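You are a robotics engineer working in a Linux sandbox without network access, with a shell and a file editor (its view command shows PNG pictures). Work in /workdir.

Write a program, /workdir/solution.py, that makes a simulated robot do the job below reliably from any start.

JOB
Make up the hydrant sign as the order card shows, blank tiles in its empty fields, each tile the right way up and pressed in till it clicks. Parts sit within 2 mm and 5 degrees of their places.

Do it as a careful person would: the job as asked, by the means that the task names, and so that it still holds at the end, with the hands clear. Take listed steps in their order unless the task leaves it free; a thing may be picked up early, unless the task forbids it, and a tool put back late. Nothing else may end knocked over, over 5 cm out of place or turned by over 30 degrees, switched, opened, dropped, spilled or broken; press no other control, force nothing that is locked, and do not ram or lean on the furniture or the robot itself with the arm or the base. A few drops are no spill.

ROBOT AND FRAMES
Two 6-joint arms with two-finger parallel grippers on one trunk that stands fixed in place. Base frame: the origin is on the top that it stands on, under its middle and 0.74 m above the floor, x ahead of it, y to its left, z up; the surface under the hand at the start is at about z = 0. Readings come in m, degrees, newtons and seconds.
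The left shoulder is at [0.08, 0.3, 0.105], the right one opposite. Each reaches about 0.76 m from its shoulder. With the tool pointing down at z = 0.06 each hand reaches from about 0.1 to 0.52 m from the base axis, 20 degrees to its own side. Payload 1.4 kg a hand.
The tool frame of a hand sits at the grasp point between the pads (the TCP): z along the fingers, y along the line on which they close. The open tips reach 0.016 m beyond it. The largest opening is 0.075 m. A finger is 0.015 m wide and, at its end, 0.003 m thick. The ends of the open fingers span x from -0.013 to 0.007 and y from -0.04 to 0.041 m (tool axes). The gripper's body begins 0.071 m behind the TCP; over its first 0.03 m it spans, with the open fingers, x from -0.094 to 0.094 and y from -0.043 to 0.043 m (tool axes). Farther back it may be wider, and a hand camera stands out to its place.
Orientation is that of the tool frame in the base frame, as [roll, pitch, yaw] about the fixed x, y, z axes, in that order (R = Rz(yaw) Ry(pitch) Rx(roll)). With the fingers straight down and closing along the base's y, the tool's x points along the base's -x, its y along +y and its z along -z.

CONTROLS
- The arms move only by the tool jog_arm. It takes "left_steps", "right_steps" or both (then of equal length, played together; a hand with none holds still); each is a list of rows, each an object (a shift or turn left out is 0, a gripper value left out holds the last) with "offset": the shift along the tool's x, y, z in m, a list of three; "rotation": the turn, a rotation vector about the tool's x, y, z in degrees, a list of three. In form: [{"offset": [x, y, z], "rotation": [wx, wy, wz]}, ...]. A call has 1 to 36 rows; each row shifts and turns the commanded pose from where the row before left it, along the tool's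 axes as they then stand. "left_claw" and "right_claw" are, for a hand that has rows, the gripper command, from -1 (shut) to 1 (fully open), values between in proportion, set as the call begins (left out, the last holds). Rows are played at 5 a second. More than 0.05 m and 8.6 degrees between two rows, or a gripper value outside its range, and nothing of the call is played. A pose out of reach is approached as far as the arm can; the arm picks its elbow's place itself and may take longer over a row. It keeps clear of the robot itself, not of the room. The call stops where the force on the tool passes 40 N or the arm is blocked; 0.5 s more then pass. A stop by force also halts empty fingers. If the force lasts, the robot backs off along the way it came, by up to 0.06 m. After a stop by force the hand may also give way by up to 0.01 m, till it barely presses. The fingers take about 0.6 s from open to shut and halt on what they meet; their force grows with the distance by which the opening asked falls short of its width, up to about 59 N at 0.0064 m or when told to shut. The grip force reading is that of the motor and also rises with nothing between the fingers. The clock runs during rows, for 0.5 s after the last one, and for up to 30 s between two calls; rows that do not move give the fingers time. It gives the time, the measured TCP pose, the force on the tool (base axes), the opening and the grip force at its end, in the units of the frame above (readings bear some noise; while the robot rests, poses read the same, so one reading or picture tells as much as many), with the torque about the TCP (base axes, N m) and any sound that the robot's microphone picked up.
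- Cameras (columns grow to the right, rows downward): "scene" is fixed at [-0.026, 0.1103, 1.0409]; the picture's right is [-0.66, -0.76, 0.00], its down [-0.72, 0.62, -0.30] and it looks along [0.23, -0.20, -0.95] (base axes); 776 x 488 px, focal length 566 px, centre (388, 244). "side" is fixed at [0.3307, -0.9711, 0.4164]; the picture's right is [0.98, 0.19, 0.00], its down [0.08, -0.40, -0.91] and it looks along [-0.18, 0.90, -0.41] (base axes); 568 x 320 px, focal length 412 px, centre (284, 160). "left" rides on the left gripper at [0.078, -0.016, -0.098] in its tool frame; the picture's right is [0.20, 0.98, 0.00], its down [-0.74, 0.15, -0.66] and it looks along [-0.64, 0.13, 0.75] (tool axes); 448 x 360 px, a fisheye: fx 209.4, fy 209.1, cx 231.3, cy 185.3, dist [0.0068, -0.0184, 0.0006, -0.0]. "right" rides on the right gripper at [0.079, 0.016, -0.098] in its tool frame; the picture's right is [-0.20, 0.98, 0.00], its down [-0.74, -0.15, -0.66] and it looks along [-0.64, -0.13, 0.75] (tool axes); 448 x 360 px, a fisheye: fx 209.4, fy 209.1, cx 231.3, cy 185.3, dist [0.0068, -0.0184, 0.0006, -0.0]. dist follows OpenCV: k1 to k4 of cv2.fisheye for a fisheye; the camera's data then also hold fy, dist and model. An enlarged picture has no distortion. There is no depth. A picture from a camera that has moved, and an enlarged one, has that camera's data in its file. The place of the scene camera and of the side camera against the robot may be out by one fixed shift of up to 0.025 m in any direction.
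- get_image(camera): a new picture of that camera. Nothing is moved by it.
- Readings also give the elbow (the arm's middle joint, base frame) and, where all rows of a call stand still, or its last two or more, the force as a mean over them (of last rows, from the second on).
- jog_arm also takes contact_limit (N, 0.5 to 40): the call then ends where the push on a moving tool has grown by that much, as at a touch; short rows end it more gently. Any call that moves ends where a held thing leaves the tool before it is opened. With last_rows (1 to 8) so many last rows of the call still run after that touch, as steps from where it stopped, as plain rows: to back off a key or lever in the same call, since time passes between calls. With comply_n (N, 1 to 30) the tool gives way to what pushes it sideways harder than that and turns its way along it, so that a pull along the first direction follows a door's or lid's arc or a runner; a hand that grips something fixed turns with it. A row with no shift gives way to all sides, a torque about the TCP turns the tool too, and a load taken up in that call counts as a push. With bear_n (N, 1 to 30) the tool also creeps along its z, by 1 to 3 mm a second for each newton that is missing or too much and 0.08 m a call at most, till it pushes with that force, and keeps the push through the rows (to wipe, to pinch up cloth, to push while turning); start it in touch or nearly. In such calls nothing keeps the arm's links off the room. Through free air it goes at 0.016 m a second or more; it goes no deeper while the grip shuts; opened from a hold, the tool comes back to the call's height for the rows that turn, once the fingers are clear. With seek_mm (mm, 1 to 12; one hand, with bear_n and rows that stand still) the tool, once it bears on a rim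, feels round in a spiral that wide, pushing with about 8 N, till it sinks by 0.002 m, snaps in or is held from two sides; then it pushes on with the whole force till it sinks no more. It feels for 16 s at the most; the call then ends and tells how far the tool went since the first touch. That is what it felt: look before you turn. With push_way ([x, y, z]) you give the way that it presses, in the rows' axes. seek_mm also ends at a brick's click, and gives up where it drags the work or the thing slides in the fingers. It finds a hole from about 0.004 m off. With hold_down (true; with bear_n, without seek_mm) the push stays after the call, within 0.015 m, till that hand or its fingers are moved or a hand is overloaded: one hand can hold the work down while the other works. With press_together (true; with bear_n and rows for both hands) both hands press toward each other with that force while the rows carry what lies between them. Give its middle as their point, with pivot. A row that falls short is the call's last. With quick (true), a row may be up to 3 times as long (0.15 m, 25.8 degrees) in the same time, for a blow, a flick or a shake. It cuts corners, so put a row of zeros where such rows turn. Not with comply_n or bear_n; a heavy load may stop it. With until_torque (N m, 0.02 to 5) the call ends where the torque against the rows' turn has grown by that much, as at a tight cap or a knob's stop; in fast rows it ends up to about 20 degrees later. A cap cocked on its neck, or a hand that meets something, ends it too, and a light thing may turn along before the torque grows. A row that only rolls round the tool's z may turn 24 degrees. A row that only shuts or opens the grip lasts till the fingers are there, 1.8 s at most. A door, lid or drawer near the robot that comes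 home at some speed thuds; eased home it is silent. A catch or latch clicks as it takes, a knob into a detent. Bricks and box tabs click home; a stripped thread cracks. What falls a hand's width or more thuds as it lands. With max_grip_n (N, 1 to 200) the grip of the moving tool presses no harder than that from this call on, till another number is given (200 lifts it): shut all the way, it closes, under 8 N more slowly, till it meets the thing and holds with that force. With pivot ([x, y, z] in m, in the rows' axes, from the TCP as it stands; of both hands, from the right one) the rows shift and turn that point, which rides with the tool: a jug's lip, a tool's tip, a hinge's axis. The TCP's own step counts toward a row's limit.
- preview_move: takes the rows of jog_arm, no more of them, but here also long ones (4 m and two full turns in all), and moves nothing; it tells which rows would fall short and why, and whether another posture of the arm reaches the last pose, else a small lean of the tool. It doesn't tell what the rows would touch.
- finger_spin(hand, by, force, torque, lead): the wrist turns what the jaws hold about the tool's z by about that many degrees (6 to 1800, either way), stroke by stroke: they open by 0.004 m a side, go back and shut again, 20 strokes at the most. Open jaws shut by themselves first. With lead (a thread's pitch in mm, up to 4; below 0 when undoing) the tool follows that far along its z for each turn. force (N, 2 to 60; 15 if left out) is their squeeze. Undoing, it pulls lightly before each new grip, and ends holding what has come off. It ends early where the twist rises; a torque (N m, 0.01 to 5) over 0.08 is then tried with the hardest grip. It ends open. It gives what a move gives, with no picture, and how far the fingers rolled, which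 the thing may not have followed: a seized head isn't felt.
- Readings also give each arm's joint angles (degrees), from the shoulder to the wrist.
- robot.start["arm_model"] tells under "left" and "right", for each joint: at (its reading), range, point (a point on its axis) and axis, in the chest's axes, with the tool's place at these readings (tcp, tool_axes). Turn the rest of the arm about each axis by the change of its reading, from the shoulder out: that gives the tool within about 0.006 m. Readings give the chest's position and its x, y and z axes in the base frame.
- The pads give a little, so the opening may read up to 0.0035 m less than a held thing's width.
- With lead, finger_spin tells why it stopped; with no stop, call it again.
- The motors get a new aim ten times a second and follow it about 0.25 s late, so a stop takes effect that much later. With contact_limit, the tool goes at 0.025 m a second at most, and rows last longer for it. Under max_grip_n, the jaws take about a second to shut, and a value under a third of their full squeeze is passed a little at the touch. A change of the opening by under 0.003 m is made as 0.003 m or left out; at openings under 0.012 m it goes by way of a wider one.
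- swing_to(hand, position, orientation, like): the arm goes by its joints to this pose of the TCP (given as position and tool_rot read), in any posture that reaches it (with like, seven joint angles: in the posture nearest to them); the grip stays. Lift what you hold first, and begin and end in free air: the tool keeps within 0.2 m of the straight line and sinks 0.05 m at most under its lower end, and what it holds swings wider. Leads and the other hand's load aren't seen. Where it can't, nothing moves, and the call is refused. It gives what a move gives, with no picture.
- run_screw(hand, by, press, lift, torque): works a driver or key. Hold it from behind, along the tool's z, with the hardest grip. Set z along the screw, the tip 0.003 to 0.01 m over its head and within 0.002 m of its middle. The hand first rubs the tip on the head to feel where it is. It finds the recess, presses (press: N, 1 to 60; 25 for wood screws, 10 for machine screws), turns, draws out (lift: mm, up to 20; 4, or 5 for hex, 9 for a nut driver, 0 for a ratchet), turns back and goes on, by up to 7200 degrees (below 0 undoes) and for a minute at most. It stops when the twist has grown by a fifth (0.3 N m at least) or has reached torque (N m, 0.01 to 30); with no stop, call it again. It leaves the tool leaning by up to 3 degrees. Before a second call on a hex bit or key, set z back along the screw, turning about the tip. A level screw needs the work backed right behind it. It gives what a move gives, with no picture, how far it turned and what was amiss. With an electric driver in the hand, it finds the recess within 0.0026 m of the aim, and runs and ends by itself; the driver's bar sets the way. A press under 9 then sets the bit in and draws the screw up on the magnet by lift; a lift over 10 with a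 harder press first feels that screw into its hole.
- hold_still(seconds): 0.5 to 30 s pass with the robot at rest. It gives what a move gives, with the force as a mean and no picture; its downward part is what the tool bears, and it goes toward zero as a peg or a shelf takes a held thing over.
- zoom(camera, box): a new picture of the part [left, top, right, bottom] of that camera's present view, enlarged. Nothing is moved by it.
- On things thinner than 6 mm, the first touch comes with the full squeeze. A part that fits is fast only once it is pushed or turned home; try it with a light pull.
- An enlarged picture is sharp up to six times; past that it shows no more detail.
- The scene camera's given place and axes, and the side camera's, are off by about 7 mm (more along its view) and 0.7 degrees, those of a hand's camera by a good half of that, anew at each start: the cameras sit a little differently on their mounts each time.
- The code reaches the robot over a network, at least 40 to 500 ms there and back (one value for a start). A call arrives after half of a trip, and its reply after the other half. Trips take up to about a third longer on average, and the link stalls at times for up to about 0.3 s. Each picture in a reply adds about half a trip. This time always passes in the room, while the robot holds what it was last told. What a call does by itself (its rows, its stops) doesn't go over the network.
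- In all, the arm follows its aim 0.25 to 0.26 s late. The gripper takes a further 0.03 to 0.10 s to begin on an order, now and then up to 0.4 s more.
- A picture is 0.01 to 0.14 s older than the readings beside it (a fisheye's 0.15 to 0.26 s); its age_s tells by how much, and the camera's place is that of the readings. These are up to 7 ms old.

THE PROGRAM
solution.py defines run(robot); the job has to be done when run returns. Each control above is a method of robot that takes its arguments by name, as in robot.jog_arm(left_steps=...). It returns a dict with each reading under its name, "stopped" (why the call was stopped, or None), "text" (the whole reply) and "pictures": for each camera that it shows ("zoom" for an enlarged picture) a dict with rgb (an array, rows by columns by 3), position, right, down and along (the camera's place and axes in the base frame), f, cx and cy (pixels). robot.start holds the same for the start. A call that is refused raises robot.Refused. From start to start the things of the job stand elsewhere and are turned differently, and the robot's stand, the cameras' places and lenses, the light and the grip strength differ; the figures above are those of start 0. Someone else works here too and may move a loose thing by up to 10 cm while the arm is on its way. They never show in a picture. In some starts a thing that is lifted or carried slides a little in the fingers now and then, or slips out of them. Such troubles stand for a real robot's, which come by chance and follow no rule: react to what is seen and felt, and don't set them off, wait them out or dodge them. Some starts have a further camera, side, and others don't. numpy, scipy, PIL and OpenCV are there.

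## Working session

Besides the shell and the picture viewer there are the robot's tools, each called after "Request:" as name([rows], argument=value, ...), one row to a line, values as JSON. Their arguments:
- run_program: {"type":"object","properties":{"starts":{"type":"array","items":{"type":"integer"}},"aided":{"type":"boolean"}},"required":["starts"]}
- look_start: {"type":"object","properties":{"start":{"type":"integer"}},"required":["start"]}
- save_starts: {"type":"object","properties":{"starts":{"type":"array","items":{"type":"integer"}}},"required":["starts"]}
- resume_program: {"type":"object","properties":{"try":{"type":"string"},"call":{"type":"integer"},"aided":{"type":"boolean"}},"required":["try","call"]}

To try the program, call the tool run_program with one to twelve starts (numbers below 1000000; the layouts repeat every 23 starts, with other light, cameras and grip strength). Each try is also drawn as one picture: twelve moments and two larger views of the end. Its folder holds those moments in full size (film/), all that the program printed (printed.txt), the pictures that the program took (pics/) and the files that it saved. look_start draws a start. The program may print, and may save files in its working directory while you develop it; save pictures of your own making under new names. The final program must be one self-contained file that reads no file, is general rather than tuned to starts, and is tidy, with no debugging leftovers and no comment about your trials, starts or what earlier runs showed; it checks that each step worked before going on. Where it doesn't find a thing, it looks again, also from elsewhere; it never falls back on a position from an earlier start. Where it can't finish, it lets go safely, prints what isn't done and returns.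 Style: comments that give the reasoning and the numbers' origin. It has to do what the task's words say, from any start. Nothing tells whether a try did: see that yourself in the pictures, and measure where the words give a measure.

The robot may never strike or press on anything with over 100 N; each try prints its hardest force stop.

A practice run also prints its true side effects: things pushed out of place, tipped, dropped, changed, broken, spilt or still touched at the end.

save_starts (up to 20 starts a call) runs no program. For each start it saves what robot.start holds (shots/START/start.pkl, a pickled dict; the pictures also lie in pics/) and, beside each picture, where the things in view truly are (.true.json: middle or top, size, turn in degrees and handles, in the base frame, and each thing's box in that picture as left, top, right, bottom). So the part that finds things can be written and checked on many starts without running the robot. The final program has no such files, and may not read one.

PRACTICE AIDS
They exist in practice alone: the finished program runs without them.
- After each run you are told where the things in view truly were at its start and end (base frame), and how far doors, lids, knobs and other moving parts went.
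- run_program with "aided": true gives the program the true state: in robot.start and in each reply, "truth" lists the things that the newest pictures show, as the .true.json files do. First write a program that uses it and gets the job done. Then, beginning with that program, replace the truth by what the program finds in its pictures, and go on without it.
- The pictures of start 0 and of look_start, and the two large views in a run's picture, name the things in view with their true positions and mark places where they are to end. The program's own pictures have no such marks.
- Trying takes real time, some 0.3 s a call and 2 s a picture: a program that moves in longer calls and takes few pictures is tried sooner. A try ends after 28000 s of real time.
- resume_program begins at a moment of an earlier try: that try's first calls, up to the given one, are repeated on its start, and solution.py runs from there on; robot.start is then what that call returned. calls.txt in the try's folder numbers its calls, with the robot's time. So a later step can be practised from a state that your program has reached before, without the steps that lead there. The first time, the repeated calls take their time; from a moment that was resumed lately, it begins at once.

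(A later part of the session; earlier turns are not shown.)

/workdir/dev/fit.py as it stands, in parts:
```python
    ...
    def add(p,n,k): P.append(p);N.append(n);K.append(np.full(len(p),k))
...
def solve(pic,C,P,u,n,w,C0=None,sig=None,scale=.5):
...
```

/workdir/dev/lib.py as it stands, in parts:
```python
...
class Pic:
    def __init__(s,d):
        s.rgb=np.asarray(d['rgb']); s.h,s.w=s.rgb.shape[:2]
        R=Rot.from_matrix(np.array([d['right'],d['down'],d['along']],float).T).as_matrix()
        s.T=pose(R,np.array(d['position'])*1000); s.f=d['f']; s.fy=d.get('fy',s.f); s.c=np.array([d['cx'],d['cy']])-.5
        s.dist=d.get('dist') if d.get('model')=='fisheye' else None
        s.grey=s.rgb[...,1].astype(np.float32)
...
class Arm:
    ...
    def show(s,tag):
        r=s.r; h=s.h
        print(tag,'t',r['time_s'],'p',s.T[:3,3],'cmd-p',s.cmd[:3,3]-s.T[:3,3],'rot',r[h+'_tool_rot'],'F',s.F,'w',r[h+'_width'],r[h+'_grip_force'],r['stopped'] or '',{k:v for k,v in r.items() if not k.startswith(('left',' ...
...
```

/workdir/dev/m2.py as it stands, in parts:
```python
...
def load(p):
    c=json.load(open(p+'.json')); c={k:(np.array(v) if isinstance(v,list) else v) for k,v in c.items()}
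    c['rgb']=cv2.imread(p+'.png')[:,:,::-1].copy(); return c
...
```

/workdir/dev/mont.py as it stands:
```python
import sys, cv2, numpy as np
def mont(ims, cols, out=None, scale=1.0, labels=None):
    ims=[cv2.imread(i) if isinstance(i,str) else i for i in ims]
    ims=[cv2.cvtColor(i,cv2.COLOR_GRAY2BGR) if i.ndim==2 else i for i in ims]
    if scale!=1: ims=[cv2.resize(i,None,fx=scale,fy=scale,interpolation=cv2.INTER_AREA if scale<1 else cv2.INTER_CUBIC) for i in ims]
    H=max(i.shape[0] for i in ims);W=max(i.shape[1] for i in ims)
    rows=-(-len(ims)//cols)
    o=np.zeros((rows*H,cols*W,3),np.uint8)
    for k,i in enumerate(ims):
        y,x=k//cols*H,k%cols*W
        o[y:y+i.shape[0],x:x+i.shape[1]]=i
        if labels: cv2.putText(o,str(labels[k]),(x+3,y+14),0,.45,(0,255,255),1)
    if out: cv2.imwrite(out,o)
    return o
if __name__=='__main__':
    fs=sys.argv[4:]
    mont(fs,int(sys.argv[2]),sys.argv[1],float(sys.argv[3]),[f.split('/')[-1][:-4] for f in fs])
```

```bash
cd /workdir; cat runs/008_start3/out.txt
```

```text
n1 s1 [-0.36  0.41 -0.1  -0.37 -0.42 -0.36] pos [-2.  -0.8  2.3] [-1.35 -1.19 -0.56]
n1 s1 [-0.18  0.74 -0.8   0.23 -0.24 -0.18] pos [-1.8 -1.7  1.1] [-0.76 -1.03  0.06]
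n1 s1 [-0.28  0.77 -0.81 -0.09 -0.34  0.02] pos [-2.7 -2.6  1.5] [-0.96 -1.49 -0.46]
n1 s-1 [ 0.37 -0.59 -0.11  0.51  0.24  0.17] pos [ 2.   0.  -4.1] [ 1.33  1.54 -0.11]
n1 s-1 [ 0.4  -0.58 -0.03  0.45  0.38  0.6 ] pos [ 2.2  0.2 -3.8] [1.69 1.32 0.12]
n1 s-1 [ 0.42 -0.72  0.2   0.08  0.42  0.52] pos [ 1.8 -0.2 -3.5] [ 0.93  0.7  -0.08]
n3 s1 [-0.08  0.65 -0.64 -0.09 -0.06  0.02] pos [-2.  -2.3  1.3] [-1.19 -1.35 -0.5 ]
n3 s1 [-0.26  0.51 -0.5  -0.08 -0.42 -0.26] pos [-1.8 -1.7  1.2] [-0.84 -1.56 -0.62]
n3 s1 [-0.33  0.63 -0.79  0.15 -0.5  -0.32] pos [-2.2 -1.9  0.7] [-0.78 -1.18 -0.24]
n3 s-1 [ 0.17 -0.76  0.29  0.1   0.35  0.17] pos [ 0.9  1.  -3.4] [1.54 2.13 0.05]
n3 s-1 [ 0.18 -0.53  0.04  0.48  0.36  0.29] pos [ 1.3  1.4 -3.3] [ 1.31  1.06 -0.14]
n3 s-1 [ 0.33 -0.77  0.19  0.38  0.6   0.53] pos [ 1.7  1.4 -4.1] [0.96 1.2  0.19]
n8 s1 [-0.15  0.61 -0.6  -0.11 -0.2  -0.15] pos [-2.1 -2.2  1.3] [-1.25 -0.94 -0.53]
n8 s1 [-0.21  0.34 -0.21  0.16 -0.41 -0.41] pos [-0.4  0.   1.2] [0.21 0.3  0.3 ]
n8 s1 [-0.25  0.17  0.16 -0.17 -0.38 -0.34] pos [-0.4  0.4  1.8] [-0.95 -0.47 -0.46]
n8 s-1 [ 0.28 -0.64  0.17  0.46  0.36  0.38] pos [ 2.1  1.4 -3.4] [ 1.24  1.66 -0.03]
n8 s-1 [ 0.3  -0.85  0.39  0.19  0.54  0.2 ] pos [ 1.5  1.5 -3.7] [1.58 1.98 0.09]
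n8 s-1 [ 0.41 -0.96  0.57  0.06  0.62  0.62] pos [ 2.3  1.4 -3.6] [ 1.48  0.93 -0.02]
dither 1 3 30 s1 [ 0.01 -0.27 -0.11  0.19  0.1   0.11] pos [-0.1  0.2 -2.1] [ 0.4  0.3 -0.6]
dither 1 3 30 s1 [ 0.1  -0.25  0.13  0.    0.16  0.2 ] pos [ 0.5  0.3 -1. ] [ 0.   0.4 -0.2]
dither 1 3 30 s-1 [ 0.04 -0.44  0.22 -0.09  0.26  0.14] pos [-0.1  0.6 -1.7] [-0.3  0.3  0.1]
dither 1 3 30 s-1 [ 0.02 -0.53  0.15 -0.13  0.37  0.22] pos [-0.7  0.4 -2.5] [-0.2  0.1  0.4]
dither 2 2 16 s1 [ 0.06 -0.46  0.32 -0.32  0.29  0.16] pos [-0.3  0.2 -1.3] [-0.3 -1.6  0.4]
dither 2 2 16 s1 [-0.01 -0.39  0.19 -0.03  0.32  0.1 ] pos [-0.4  1.  -1.6] [-0.7 -0.2  0.4]
dither 2 2 16 s-1 [-0.03 -0.44  0.24 -0.12  0.26  0.17] pos [-0.4  0.9 -1.6] [ 0.1 -0.9  0.1]
dither 2 2 16 s-1 [ 0.02 -0.66  0.08  0.04  0.23  0.32] pos [-0.1  0.4 -3.5] [ 0.2 -0.4  0.1]
dither 1 2 16 s1 [ 0.07 -0.59  0.37 -0.09  0.26  0.27] pos [ 0.5  1.  -2. ] [ 0.5 -0.3  0.4]
dither 1 2 16 s1 [-0.09 -0.63  0.42 -0.17  0.35  0.11] pos [-0.6  1.7 -2. ] [-0.9 -0.3  0.2]
dither 1 2 16 s-1 [ 0.09 -0.71  0.63 -0.35  0.43  0.19] pos [ 0.2  1.3 -1.6] [-0.1 -0.4  0. ]
dither 1 2 16 s-1 [-0.05 -0.55  0.26 -0.23  0.37  0.15] pos [-1.   0.8 -2.1] [ 0.1 -0.3  0.3]
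45 t 149.9 p [250.1 -77.6  46. ] cmd-p [-0.1 -2.4 -1. ] rot [179.6, -0.1, -89.9] F [0.42 0.42 0.54] w 0.0 39.0  
   dq [-0.11 -0.62  1.01 -0.7   0.27 -0.01] [0.02, 0.01, 0.0]
40 t 151.8 p [250.2 -77.8  41.2] cmd-p [-0.2 -2.2 -1.2] rot [179.7, 0.1, -89.9] F [-0.03  0.43  0.41] w 0.0 38.8  
   dq [-0.05 -0.38  0.79 -0.51  0.3   0.05] [-0.04, 0.03, 0.01]
35 t 153.6 p [249.7 -77.8  37.9] cmd-p [ 0.3 -2.2 -2.9] rot [179.9, 0.3, -89.9] F [-0.35  0.52  0.53] w 0.0 38.9  
   dq [-0.15  0.06  0.67 -0.55  0.26 -0.05] [0.01, 0.0, -0.01]
30 t 156.0 p [250.1 -77.6  33.8] cmd-p [-0.1 -2.4 -3.8] rot [-180.0, 0.4, -89.9] F [-0.07 -0.14  0.91] w 0.0 39.4  
   dq [-0.12  0.19  0.75 -0.61  0.23 -0.02] [-0.01, 0.02, -0.03]
25 t 157.9 p [250.9 -76.5  30.9] cmd-p [-0.9 -3.5 -5.9] rot [-179.9, 0.5, -89.9] F [0.01 1.16 5.84] w 0.0 38.4  
   dq [-0.13  0.21  1.25 -1.    0.21 -0.03] [0.02, 0.01, 0.0]
20 t 160.2 p [250.9 -76.   30.5] cmd-p [ -0.9  -4.  -10.5] rot [-179.9, 0.6, -89.9] F [0.88 1.36 8.03] w 0.0 39.4  
   dq [-0.15  0.59  1.9  -1.95  0.27 -0.06] [0.05, 0.02, 0.02]
10 t 162.3 p [251.  -76.2  30. ] cmd-p [ -1.   -3.8 -20. ] rot [-179.8, 0.7, -89.9] F [ 0.23  2.16 14.26] w 0.0 39.0  
   dq [-0.13  1.59  2.97 -3.87  0.25 -0.03] [0.04, 0.06, -0.01]
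0 t 164.8 p [250.8 -76.   29. ] cmd-p [ -0.8  -4.  -29. ] rot [-179.5, 1.0, -89.9] F [-0.22  2.06 20.23] w 0.0 39.6  
   dq [-0.22  2.85  3.62 -5.37  0.18 -0.12] [0.08, 0.07, -0.01]
-10 t 166.9 p [250.4 -76.9  28.1] cmd-p [ -0.4  -3.1 -38.1] rot [-179.2, 1.0, -89.9] F [-0.99  1.52 25.24] w 0.0 39.4  
   dq [-0.31  4.17  4.19 -7.08 -0.07 -0.21] [0.13, 0.09, 0.01]
(8, 0) t 171.9 p [251.9 -77.2  29.6] cmd-p [  6.1  -2.8 -19.6] rot [179.9, 0.7, -89.9] F [-2.84  0.62 12.39] w 0.0 38.8  
   dq [-0.9   2.41  1.76 -3.67  0.49 -0.81] [0.05, 0.06, 0.0]
(-8, 0) t 174.4 p [248.6 -74.5  30.1] cmd-p [ -6.6  -5.5 -20.1] rot [-178.4, 1.3, -89.8] F [ 1.06  1.33 13.3 ] w 0.0 39.1  
   dq [ 0.09  1.83  2.8  -2.65 -0.57  0.29] [0.07, 0.05, -0.01]
(0, 8) t 176.6 p [249.9 -75.   29.5] cmd-p [  0.1   3.  -19.5] rot [-179.4, -0.2, -89.9] F [-1.02 -0.88 11.89] w 0.0 39.3  
   dq [-0.03  2.29  1.7  -3.82 -0.61  0.07] [0.03, 0.06, 0.02]
(0, -8) t 179.1 p [250.8 -77.   30.3] cmd-p [ -0.8 -11.  -20.3] rot [-179.0, 1.9, -89.9] F [-1.25  2.92 13.8 ] w 0.0 39.3  
   dq [-0.89  1.78  3.03 -2.69  0.3  -0.81] [0.04, 0.07, -0.01]
(0, 0) t 181.1 p [250.8 -76.6  29.9] cmd-p [ -0.8  -3.4 -19.9] rot [-179.3, 1.6, -89.8] F [-1.37 -0.5  12.08] w 0.0 39.3  
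   dq [-0.07  2.6   1.78 -2.68  0.37  0.12] [0.08, 0.04, 0.02]
```

```bash
mkdir -p /workdir/src; cd /workdir; cat > src/00_head.py <<'E'
"""Make up a hydrant sign from loose tiles as its order card shows."""
import cv2
import numpy as np
from scipy.ndimage import binary_fill_holes, gaussian_filter1d
from scipy.optimize import least_squares, linear_sum_assignment
from scipy.spatial.transform import Rotation

# ---------------------------------------------------------------------------
# The parts. Sizes are measured in enlarged pictures of them.
# ---------------------------------------------------------------------------
SIGN = (250.0, 200.0)
WHITE = (214.0, 164.0)
SIGN_HEIGHT = 18.0
THICK = 9.0
PLAY = 0.5
PROUD = 5.0
WIDE, NARROW, NUMBER = (25.0, 38.0), (12.0, 38.0), (50.0, 24.0)
FIELDS = [(x, 56.0, WIDE) for x in (-86.4, -49.4, -22.0, 5.4)] + [(72.0, 60.0, NUMBER)] + [
    (x + dx, y, size) for x, y in ((-53.8, -3.0), (53.8, -3.0), (0.0, -55.0))
    for dx, size in ((-34.6, WIDE), (-7.2, WIDE), (13.7, NARROW), (34.6, WIDE))]
TABLE = -SIGN_HEIGHT
E
cat > src/10_geom.py <<'E'


# ---------------------------------------------------------------------------
# Poses are 4 x 4 matrices, lengths in mm.
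# ---------------------------------------------------------------------------
def pose(turn=np.eye(3), place=(0, 0, 0)):
    T = np.eye(4)
    T[:3, :3], T[:3, 3] = turn, place
    return T


def shift(x=0.0, y=0.0, z=0.0):
    return pose(place=(x, y, z))


def turn_by(vector):
    """The rotation matrix of a rotation vector in degrees."""
    return cv2.Rodrigues(np.radians(np.asarray(vector, float)))[0]


def turn_of(T):
    """The rotation vector of a pose in degrees."""
    return Rotation.from_matrix(T[:3, :3]).as_rotvec(degrees=True)


def level(x, y, z, yaw=0.0):
    return pose(turn_by((0, 0, yaw)), (x, y, z))


def yaw_of(T):
    return np.degrees(np.arctan2(T[1, 0], T[0, 0]))


def tilt_of(T):
    return np.degrees(np.arccos(np.clip(T[2, 2], -1, 1)))


def twist(six):
    return pose(turn_by(six[3:]), six[:3])


def untwist(T):
    return np.r_[T[:3, 3], turn_of(T)]


def inverse(T):
    return pose(T[:3, :3].T, -T[:3, :3].T @ T[:3, 3])


def carry(T, points):
    return np.asarray(points, float) @ T[:3, :3].T + T[:3, 3]


def norm(vector):
    return float(np.linalg.norm(vector))


def box_corners(size, top=0.0, bottom=-THICK):
    """The corners of a tile; its frame lies in the middle of its printed face."""
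    return np.array([(x * size[0] / 2, y * size[1] / 2, z) for z in (top, bottom)
                     for x, y in ((-1, 1), (1, 1), (1, -1), (-1, -1))])


HALF_TURN = level(0, 0, 0, 180)
POINT_DOWN = np.diag([1.0, -1.0, -1.0, 1.0])
E
cat > src/20_vision.py <<'E'


# ---------------------------------------------------------------------------
# Pictures. A "view" is a thing's pose in the camera's frame.
# ---------------------------------------------------------------------------
class Picture:
    def __init__(self, data):
        self.rgb = np.asarray(data["rgb"])
        self.height, self.width = self.rgb.shape[:2]
        axes = np.array([data["right"], data["down"], data["along"]], float).T
        self.camera = pose(Rotation.from_matrix(axes).as_matrix(), 1000 * np.asarray(data["position"]))
        self.focal = np.array([data["f"], data.get("fy", data["f"])])
        self.centre = np.array([data["cx"], data["cy"]]) - 0.5  # array indices count pixel middles
        self.fisheye = data["dist"] if data.get("model") == "fisheye" else None
        self.grey = self.rgb[..., 1].astype(np.float32)  # in green, the red border is dark

    def pixels(self, view, points):
        seen = carry(view, points)
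        if self.fisheye is None:
            return seen[..., :2] / np.maximum(seen[..., 2:], 1.0) * self.focal + self.centre
        aside = np.maximum(np.hypot(seen[..., 0], seen[..., 1]), 1e-9)
        angle = np.arctan2(aside, seen[..., 2])
        bent = angle * np.polyval(np.r_[self.fisheye[::-1], 1], angle ** 2)
        return seen[..., :2] * (bent / aside)[..., None] * self.focal + self.centre

    def holds(self, pixels, margin=0):
        return ((pixels >= margin) & (pixels <= np.array([self.width, self.height]) - 1 - margin)).all(-1)

    def box_round(self, view, points):
        """The zoom box that takes in these points."""
        pixels = self.pixels(view, points)
        corners = np.clip(np.r_[pixels.min(0), pixels.max(0)], 0, [self.width, self.height] * 2)
        return corners.astype(int).tolist()

    def on_plane(self, view, pixels):
        """Where the rays of an undistorted picture meet the plane z = 0 of a view."""
        rays = np.c_[(np.reshape(pixels, (-1, 2)) - self.centre) / self.focal, np.ones(len(pixels))] @ view[:3, :3]
        eye = inverse(view)[:3, 3]
        return eye - rays * eye[2] / np.minimum(rays[:, 2:], -1e-3)

    def flatten(self, view, size, scale, image=None):
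        """The plane z = 0 of a view as seen from straight above, and the part that is in the picture."""
        x, y = ((np.arange(round(side * scale)) + 0.5) / scale - side / 2 for side in size)
        x, y = np.meshgrid(x, -y)
        pixels = self.pixels(view, np.dstack([x, y, 0 * x])).astype(np.float32)
        flat = cv2.remap(self.grey if image is None else image, pixels[..., 0], pixels[..., 1],
                         cv2.INTER_LINEAR, borderMode=cv2.BORDER_REPLICATE)
        return flat, self.holds(pixels)

    def redness(self):
        red, green, blue = np.moveaxis(self.rgb.astype(np.float32), -1, 0)
        return (red - np.maximum(green, blue)) / (red + 20)

    def cover(self, bodies, grow=3):
        """A mask of what convex bodies, each (view, corners), hide."""
        mask = np.zeros(self.grey.shape, np.uint8)
        for view, corners in bodies:
            if carry(view, corners)[:, 2].min() > 5:
                cv2.fillConvexPoly(mask, cv2.convexHull(self.pixels(view, corners).round().astype(np.int32)), 1)
        return cv2.dilate(mask, np.ones((2 * grow + 1,) * 2, np.uint8))


def edge(start, end, bright, signed=1, step=2.0, gap=1.5):
    """Samples of a straight edge: place, direction, the way to its brighter side, whether that is known."""
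    start, end = np.asarray(start, float), np.asarray(end, float)
    length = norm(end - start)
    along = (end - start) / length
    places = start + np.outer(np.linspace(gap, length - gap, max(2, int(length / step))), along)
    return np.c_[places, np.tile(np.r_[along, bright, signed], (len(places), 1))]


def outline(x, y, size, bright=1):
    """The edges of a flat rectangle that is brighter outside (1) or inside (-1)."""
    corners = box_corners(size)[:4] + (x, y, 0)
    outward = np.array([(0, 1, 0), (1, 0, 0), (0, -1, 0), (-1, 0, 0)])
    return np.vstack([edge(corners[i], corners[(i + 1) % 4], bright * outward[i]) for i in range(4)])


def measure_edges(picture, view, edges, reach, hidden):
    """Look for each edge sample up to `reach` pixels to its sides: pixel, normal, steepness, in view."""
    places = edges[:, :3]
    pixels = picture.pixels(view, places)
    along = picture.pixels(view, places + 0.1 * edges[:, 3:6]) - pixels
    along /= np.linalg.norm(along, axis=1, keepdims=True) + 1e-12
    normal = along[:, ::-1] * (-1, 1)
    normal *= np.sign(((picture.pixels(view, places + 0.1 * edges[:, 6:9]) - pixels) * normal).sum(1))[:, None]
    offsets = np.arange(-reach - 2, reach + 2.1, 0.5)
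    line = pixels[:, None] + offsets[:, None] * normal[:, None]
    profile = np.mean([cv2.remap(picture.grey, (line + k * along[:, None]).astype(np.float32), None,
                                 cv2.INTER_LINEAR, borderMode=cv2.BORDER_REPLICATE) for k in range(-2, 3)], axis=0)
    slope = 2 * gaussian_filter1d(profile, 1.6, axis=1, order=1, mode="nearest")
    slope = np.where(edges[:, 9:] > 0, slope, np.abs(slope))
    peaks = (slope[:, 4:-4] >= slope[:, 3:-5]) & (slope[:, 4:-4] >= slope[:, 5:-3])
    nearness = 1 - 0.5 * (offsets[4:-4] / reach) ** 2
    best = (slope[:, 4:-4] * peaks * nearness).argmax(1)
    rows = np.arange(len(best))
    before, peak, after = (slope[rows, best + k] for k in (3, 4, 5))
    between = np.clip(0.25 * (before - after) / np.minimum(before - 2 * peak + after, -1e-6), -0.5, 0.5)
    visible = picture.holds(pixels, 3)
    if hidden is not None:
        column, row = pixels[visible].round().astype(int).T
        visible[visible] = hidden[row, column] == 0
    found = pixels + normal * (offsets[best + 4] + between)[:, None]
    return found, normal, peak * peaks[rows, best] * visible, visible


def fit_edges(picture, view, edges_from, reaches, doubt, hidden=None, faintest=4.0):
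    """Move a view till the thing's edges lie on those of the picture.

    `edges_from` gives the edges that show from an eye's place, `doubt` how far the first guess may be
    out along and about the thing's axes. Returns the view and the share of the edges that agree.
    """
    guess, stiffness = view, 1 / np.square(doubt)
    for reach in reaches:
        edges = edges_from(inverse(view)[:3, 3])
        found, normal, steepness, visible = measure_edges(picture, view, edges, reach, hidden)
        use = steepness > faintest
        if use.sum() < 12:
            return view, 0.0

        def misses(trial):
            return ((picture.pixels(trial, edges[use, :3]) - found[use]) * normal[use]).sum(1)

        for spread in np.array([3, 2, 1, 1]) * max(0.4, reach / 5):  # far misses count less and less
            miss = misses(view)
            slopes = np.array([misses(view @ twist(0.01 * unit)) - miss for unit in np.eye(6)]).T / 0.01
            weight = 1 / (1 + (miss / spread) ** 2)
            pull = slopes.T @ (weight * miss) + stiffness * untwist(inverse(guess) @ view)
            view = view @ twist(-np.linalg.solve(slopes.T * weight @ slopes + np.diag(stiffness), pull))
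    return view, (np.abs(misses(view)) < 0.8).sum() / visible.sum()


# ---------------------------------------------------------------------------
# The sign
# ---------------------------------------------------------------------------
BAR, STEM = (0, 25.0, (201.8, 5.8)), (0, -3.9, (5.8, 52.0))
_T_EDGES = np.vstack([outline(*BAR), outline(*STEM)])
PRINT_EDGES = np.vstack([outline(0, 0, WHITE, -1),
                         _T_EDGES[(np.abs(_T_EDGES[:, 0]) > 5) | (np.abs(_T_EDGES[:, 1] - 22) > 2)]])
RIMS = [outline(x, y, np.add(size, PLAY)) for x, y, size in FIELDS]


def sign_edges(filled=()):
    """The print's edges, and those rims of the empty recesses whose walls face away from the eye."""
    rims = np.vstack([PRINT_EDGES[:0]] + [rim for field, rim in enumerate(RIMS) if field not in filled])
    return lambda eye: np.vstack([PRINT_EDGES, rims[((eye - rims[:, :3]) * rims[:, 6:9]).sum(1) > 0]])


def draw_sign(scale, margin=0):
    """The empty sign on the table: its brightness and its redness."""
    half = np.array(SIGN) / 2 + margin
    drawing = np.full((round(2 * half[1] * scale), round(2 * half[0] * scale), 2), (0.45, 0), np.float32)
    patches = [((0, 0, SIGN), (0.25, 1)), ((0, 0, WHITE), (1, 0)), (BAR, (0.2, 0)), (STEM, (0.2, 0))]
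    for (x, y, size), shade in patches + [(field, (0.55, 0)) for field in FIELDS]:
        (left, top), (right, bottom) = (np.round((half + (x, -y) + k * np.array(size)) * scale).astype(int)
                                        for k in (-0.5, 0.5))
        drawing[top:bottom, left:right] = shade
    return drawing


def framed_fields(picture):
    """The white fields inside whole red frames, as views that put the T's bar above the middle."""
    red = cv2.morphologyEx((picture.redness() > 0.25).astype(np.uint8), cv2.MORPH_CLOSE, np.ones((3, 3)))
    contours, family = cv2.findContours(red, cv2.RETR_CCOMP, cv2.CHAIN_APPROX_NONE)
    lens = np.c_[np.r_[np.diag(picture.focal), [[0, 0]]], np.r_[picture.centre, 1]]
    views = []
    for index, contour in enumerate(contours):
        if family[0, index, 3] < 0 or cv2.contourArea(contour) < 1500:
            continue
        hull = cv2.convexHull(contour, clockwise=False)
        quad = cv2.approxPolyDP(hull, 0.03 * cv2.arcLength(hull, True), True)[:, 0].astype(float)
        if len(quad) != 4:
            continue
        fits = []
        for first in range(4):
            _, turn, place = cv2.solvePnP(box_corners(WHITE)[:4], np.roll(quad, first, 0), lens, None,
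                                          flags=cv2.SOLVEPNP_SQPNP)
            fits.append(fit_edges(picture, pose(cv2.Rodrigues(turn)[0], place.ravel()), lambda eye: PRINT_EDGES,
                                  (5, 3, 2), np.full(6, 100.0)))
        view, agreement = max(fits, key=lambda fit: fit[1])
        if agreement > 0.8:
            views.append(view)
    return views


def search_sign(picture, guesses):
    """The view of the empty sign, from guesses that may each be 60 mm out along the table."""
    scale, reach = 0.5, 60
    drawing = cv2.GaussianBlur(draw_sign(scale, reach), (0, 0), 0.7)
    image = np.dstack([picture.grey / np.percentile(picture.grey, 90), np.clip(2 * picture.redness(), 0, 1)])
    matches = []
    for view in guesses:
        flat, inside = picture.flatten(view, SIGN, scale, image.astype(np.float32))
        scores = cv2.matchTemplate(drawing, flat, cv2.TM_CCOEFF_NORMED, mask=inside.astype(np.uint8))
        _, score, _, (column, row) = cv2.minMaxLoc(np.nan_to_num(scores, posinf=0, neginf=0))
        matches.append((score, view @ shift(reach - column / scale, row / scale - reach)))
    matches.sort(key=lambda match: -match[0])
    return max((fit_edges(picture, view, sign_edges(), (10, 6, 6, 3, 2), np.full(6, 100.0))
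                for _, view in matches[:4]), key=lambda fit: fit[1])


# ---------------------------------------------------------------------------
# The tiles
# ---------------------------------------------------------------------------
INK_SCALE = 2  # pixels a mm in the pictures of what is printed on a field or a tile


def tile_edges(size, on_table=True):
    """A tile's outline from an eye's place, and the creases between its top and the sides that show.

    Only against the dark table is it known which side of the outline is the brighter one.
    """
    corners = box_corners(size)
    outward = np.array([(0, 1, 0), (1, 0, 0), (0, -1, 0), (-1, 0, 0)])

    def edges_from(eye):
        facing = [((eye - corners[i]) @ outward[i]) / norm(eye) for i in range(4)]
        edges = []
        for i, j in ((0, 1), (1, 2), (2, 3), (3, 0)):
            if facing[i] < 0:
                edges.append(edge(corners[i], corners[j], -outward[i], on_table, 1.0))
            elif facing[i] > 0.15:  # on a side seen more steeply, its two edges run together
                edges.append(edge(corners[i], corners[j], -outward[i], 0, 1.0))
                edges.append(edge(corners[i + 4], corners[j + 4], (0, 0, 1), on_table, 1.0))
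            if facing[i] * facing[j] < 0 and max(facing[i], facing[j]) > 0.3:
                edges.append(edge(corners[j], corners[j + 4], -corners[j] / norm(corners[j]), on_table, 1.0))
        return np.vstack(edges)
    return edges_from


def read_ink(picture, view, size):
    """How dark a face is, from 0 (paper) to 1 (black), short of its rim."""
    face, _ = picture.flatten(view, np.subtract(size, 3), INK_SCALE)
    return np.clip((0.8 - face / max(np.percentile(face, 80), 1)) / 0.45, 0, 1)


def ink_distance(wanted, seen):
    """From 0 (the same print) to 1 (nothing shared), whatever small shift lies between the two."""
    wanted, seen = (cv2.GaussianBlur(ink, (0, 0), 0.6 * INK_SCALE) for ink in (wanted, seen))
    room = 3 * INK_SCALE
    shared = cv2.matchTemplate(np.pad(wanted, room), seen, cv2.TM_CCORR).max()
    total = (wanted ** 2).sum() + (seen ** 2).sum()
    return float((total - 2 * shared) / (total + 2 * INK_SCALE ** 2))  # 2 mm2 of ink are only a speck


class Tile:
    def __init__(self, place, size, ink, agreement):
        self.place, self.size, self.ink, self.agreement = place, size, ink, agreement

    def turned(self):
        return Tile(self.place @ HALF_TURN, self.size, self.ink[::-1, ::-1].copy(), self.agreement)


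def find_tiles(picture, world, middle, extent, doubt, hidden=None):
    """The tiles that lie flat within a rectangle of the table; `world` is the view of the sign."""
    scale = 0.5
    ground = level(*middle[:2], TABLE + THICK)
    flat, inside = picture.flatten(world @ ground, extent, 1)
    if hidden is not None:
        inside &= picture.flatten(world @ ground, extent, 1, hidden)[0] == 0
    if inside.sum() < 3000:
        return []
    # Tiles are about 1.7 times as bright as the table; opening wipes out all that is as small as they.
    table = cv2.morphologyEx(cv2.medianBlur(flat.astype(np.uint8), 15), cv2.MORPH_CLOSE, np.ones((9, 9)))
    table = np.maximum(cv2.morphologyEx(table, cv2.MORPH_OPEN, np.ones((55, 55))), 0.8 * np.median(flat[inside]))
    bright = binary_fill_holes((flat > 1.33 * table) & inside).astype(np.float32)
    bright = cv2.resize(bright, None, fx=scale, fy=scale, interpolation=cv2.INTER_AREA)
    eye = inverse(world @ ground)[:3, 3]
    foot = eye[:2] * THICK / eye[2]  # the foot shows beside the top, on the eye's side
    shapes, scores = [], []
    for size in (WIDE, NARROW, NUMBER):
        for yaw in range(0, 180, 6):
            top = carry(level(0, 0, 0, yaw), box_corners(size)[:4])[:, :2]
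            stencil = np.zeros((160, 160), np.uint8)
            hull = cv2.convexHull((np.r_[top, top + foot] * (2, -2) + 79.5).round().astype(np.int32))
            cv2.fillConvexPoly(stencil, hull, 1)
            ring = cv2.dilate(stencil, cv2.getStructuringElement(cv2.MORPH_ELLIPSE, (17, 17))) - stencil
            kernel = cv2.resize(stencil / stencil.sum() - ring / ring.sum(), (40, 40), interpolation=cv2.INTER_AREA)
            shapes.append((size, yaw))
            scores.append(cv2.filter2D(bright, -1, 16 * kernel, borderType=cv2.BORDER_CONSTANT))
    shape, score = np.argmax(scores, axis=0), np.max(scores, axis=0)
    tiles = []
    while score.max() > 0.5:
        row, column = np.unravel_index(score.argmax(), score.shape)
        size, yaw = shapes[shape[row, column]]
        cv2.circle(score, (int(column), int(row)), round(15 * scale), 0, -1)
        guess = ground @ level(column / scale - extent[0] / 2, extent[1] / 2 - row / scale, 0, yaw)
        if not picture.holds(picture.pixels(world @ guess, box_corners(size)), 2).all():
            continue
        pixel = norm((world @ guess)[:3, 3]) / picture.focal[0]
        reaches = np.maximum(np.array([3.5, 2.0, 1.0, 0.5]) / pixel, 1.5)
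        view, agreement = fit_edges(picture, world @ guess, tile_edges(size), reaches, doubt, hidden)
        place = inverse(world) @ view
        if agreement > 0.5 and all(norm(tile.place[:2, 3] - place[:2, 3]) > 12 for tile in tiles):
            tiles.append(Tile(place, size, read_ink(picture, view, size), agreement))
    return tiles
E
cat > dev/build.py <<'E'
import sys,glob,re
# usage: build.py [final | tail.py]
src=''.join(open(f).read() for f in sorted(glob.glob('/workdir/src/*.py')))
mode=sys.argv[1] if len(sys.argv)>1 else 'lib'
open('/workdir/dev/sol.py','w').write(src+open('/workdir/dev/hooks.py').read())
if mode=='final':
    open('/workdir/solution.py','w').write(''.join(l for l in src.splitlines(True) if '#DBG' not in l))
elif mode!='lib':
    open('/workdir/solution.py','w').write(src+open('/workdir/dev/hooks.py').read()+open(mode).read())
E
cat > dev/hooks.py <<'E'

import pickle, json, time as _time, traceback, builtins
np.set_printoptions(suppress=True,precision=2,linewidth=220)
_out=None; _rob=None
def dbg(*a):
    a=[round(float(x),2) if isinstance(x,(float,np.floating)) else x for x in a]
    if _out: builtins.print(f'[{_rob.n} {_rob.t:.0f}s]',*a,file=_out,flush=True)
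    else: builtins.print(*a)
def keep(name,obj):
    if _out: pickle.dump(obj,open(f'{name}.pkl','wb'))
def overlay(name,picture,*things):
    im=picture.rgb[...,::-1].copy(); im=cv2.resize(im,None,fx=1,fy=1)
    for (view,edges),col in zip(things,[(0,255,0),(255,0,255),(0,255,255),(255,255,0)]*9):
        e=edges(inverse(view)[:3,3]) if callable(edges) else edges
        for u in picture.pixels(view,e[:,:3]): cv2.circle(im,tuple(np.round(u*8).astype(int).clip(-9999,9999).tolist()),4,col,-1,shift=3)
    if _out: cv2.imwrite(f'o{_rob.n:04d}_{name}.jpg',im)
    return im
def loadpic(p):
    c=json.load(open(p+'.json')); c['rgb']=cv2.imread(p+'.png')[:,:,::-1].copy(); return Picture(c)
class Spy:
    def __init__(s,robot): s.robot=robot; s.start=robot.start; s.Refused=robot.Refused; s.n=0; s.t=0; s.log=[]
    def __getattr__(s,name):
        def call(**kw):
            r=getattr(s.robot,name)(**kw); s.n+=1; s.t=r.get('time_s',s.t)
            s.log.append((s.n,name,{k:v for k,v in kw.items() if not k.endswith('steps')},{k:v for k,v in r.items() if k not in('pictures','text')}))
            extra={k:v for k,v in r.items() if not k.startswith(('left','right','chest')) and k not in('text','time_s','pictures','truth','taken') and v}
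            if extra: dbg('   *',name,extra)
            return r
        return call
def harness(robot,main):
    global _out,_rob
    _out=open('out.txt','w'); _rob=Spy(robot); t=_time.time()
    try: main(_rob)
    except Exception: traceback.print_exc(file=_out); traceback.print_exc(limit=-2)
    dbg('real',_time.time()-t,'cpu',_time.process_time()); pickle.dump(_rob.log,open('log.pkl','wb'))
E
python3 dev/build.py; cat > dev/t1.py <<'E'
from sol import *
import time
for s in range(23):
    d=pickle.load(open(f'shots/{s}/start.pkl','rb')); p=Picture(d['pictures']['scene']); t=time.time()
    print(s,[((p.camera@v)[:3,3].round(0),round(tilt_of(p.camera@v),1),round(yaw_of(p.camera@v),1)) for v in framed_fields(p)],round(time.time()-t,2))
E
python3 dev/t1.py | sed 's/np.float64//g; s/array//g'
```

```text
0 [(([316., -94.,  43.]), (0.9), (-90.1)), (([443., -46., 306.]), (60.2), (-91.3))] 0.11
1 [] 0.01
2 [] 0.0
3 [(([315., -29.,  36.]), (0.7), (-90.2))] 0.04
4 [(([327., -51.,  31.]), (0.8), (-90.0))] 0.04
5 [(([324., -24.,  48.]), (0.5), (-89.6))] 0.05
6 [(([311., -67.,  49.]), (0.4), (-90.2)), (([467.,  -0., 307.]), (59.9), (-82.0))] 0.09
7 [(([315., -23.,  37.]), (0.7), (-90.7))] 0.04
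8 [(([314., -31.,  34.]), (0.9), (-89.6))] 0.04
9 [(([294.,  76.,  26.]), (0.5), (-90.4)), (([451.,  76., 292.]), (59.2), (-100.1))] 0.09
10 [(([303.,  35.,  32.]), (0.1), (-90.4))] 0.05
11 [(([316.,  72.,  21.]), (0.1), (-90.1))] 0.05
12 [(([313., -70.,  14.]), (0.4), (-90.1)), (([420., -50., 284.]), (59.8), (-86.0))] 0.09
13 [(([ 331., -103.,   31.]), (1.2), (-89.5)), (([437., -79., 289.]), (60.8), (-82.8))] 0.1
14 [(([301.,  88.,  38.]), (0.3), (-89.3))] 0.06
15 [(([321., -75.,  45.]), (1.1), (-89.7)), (([451.,   1., 310.]), (60.6), (-74.9))] 0.09
16 [(([325.,  37.,  24.]), (0.3), (-90.1))] 0.05
17 [(([318., -23.,  27.]), (0.8), (-90.4))] 0.04
18 [(([323., -24.,  35.]), (0.5), (-90.1))] 0.04
19 [] 0.0
20 [(([299.,  97.,  40.]), (1.0), (-89.5)), (([422.,  64., 288.]), (59.2), (-81.3))] 0.09
21 [(([320., -31.,  32.]), (0.6), (-90.9))] 0.04
22 [] 0.0
```

```bash
cd /workdir; cat > dev/t2.py <<'E'
from sol import *
from mont import mont
ims=[]
for s in (0,6,12,13,15,20):
    d=pickle.load(open(f'shots/{s}/start.pkl','rb')); p=Picture(d['pictures']['scene'])
    v=sorted(framed_fields(p),key=lambda v:tilt_of(p.camera@v))
    cam=inverse(v[0]); card=cam@v[1]
    for yb in(-125,):
        b=carry(card,(0,yb,0)); k=(TABLE+3-cam[2,3])/(b[2]-cam[2,3]); print(s,'scale',round(k,3),'bottom',cam[:3,3]+k*(b-cam[:3,3]),round(tilt_of(card),1),round(yaw_of(card),1))
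    im,_=p.flatten(v[1],(400,360),1.25,p.rgb); im=im[...,::-1].copy()
    for x in range(-200,200,50): cv2.line(im,(int((x+200)*1.25),0),(int((x+200)*1.25),450),(0,255,0))
    for y in range(-150,200,50): cv2.line(im,(0,int((180-y)*1.25)),(500,int((180-y)*1.25)),(0,255,0))
    ims.append(im)
mont(ims[:3],3,'view/a.png')
E
python3 dev/t2.py
```

```text
0 scale 1.199 bottom [-20.55 145.54 -15.  ] 59.6 -1.2
6 scale 1.199 bottom [-49.34 165.2  -15.  ] 59.6 8.2
12 scale 1.2 bottom [ -0.91 115.62 -15.  ] 59.7 4.1
13 scale 1.199 bottom [ 12.71 125.44 -15.  ] 59.6 6.7
15 scale 1.199 bottom [-39.86 150.61 -15.  ] 59.6 14.7
20 scale 1.198 bottom [ -1.08 140.38 -15.  ] 59.8 8.2
```

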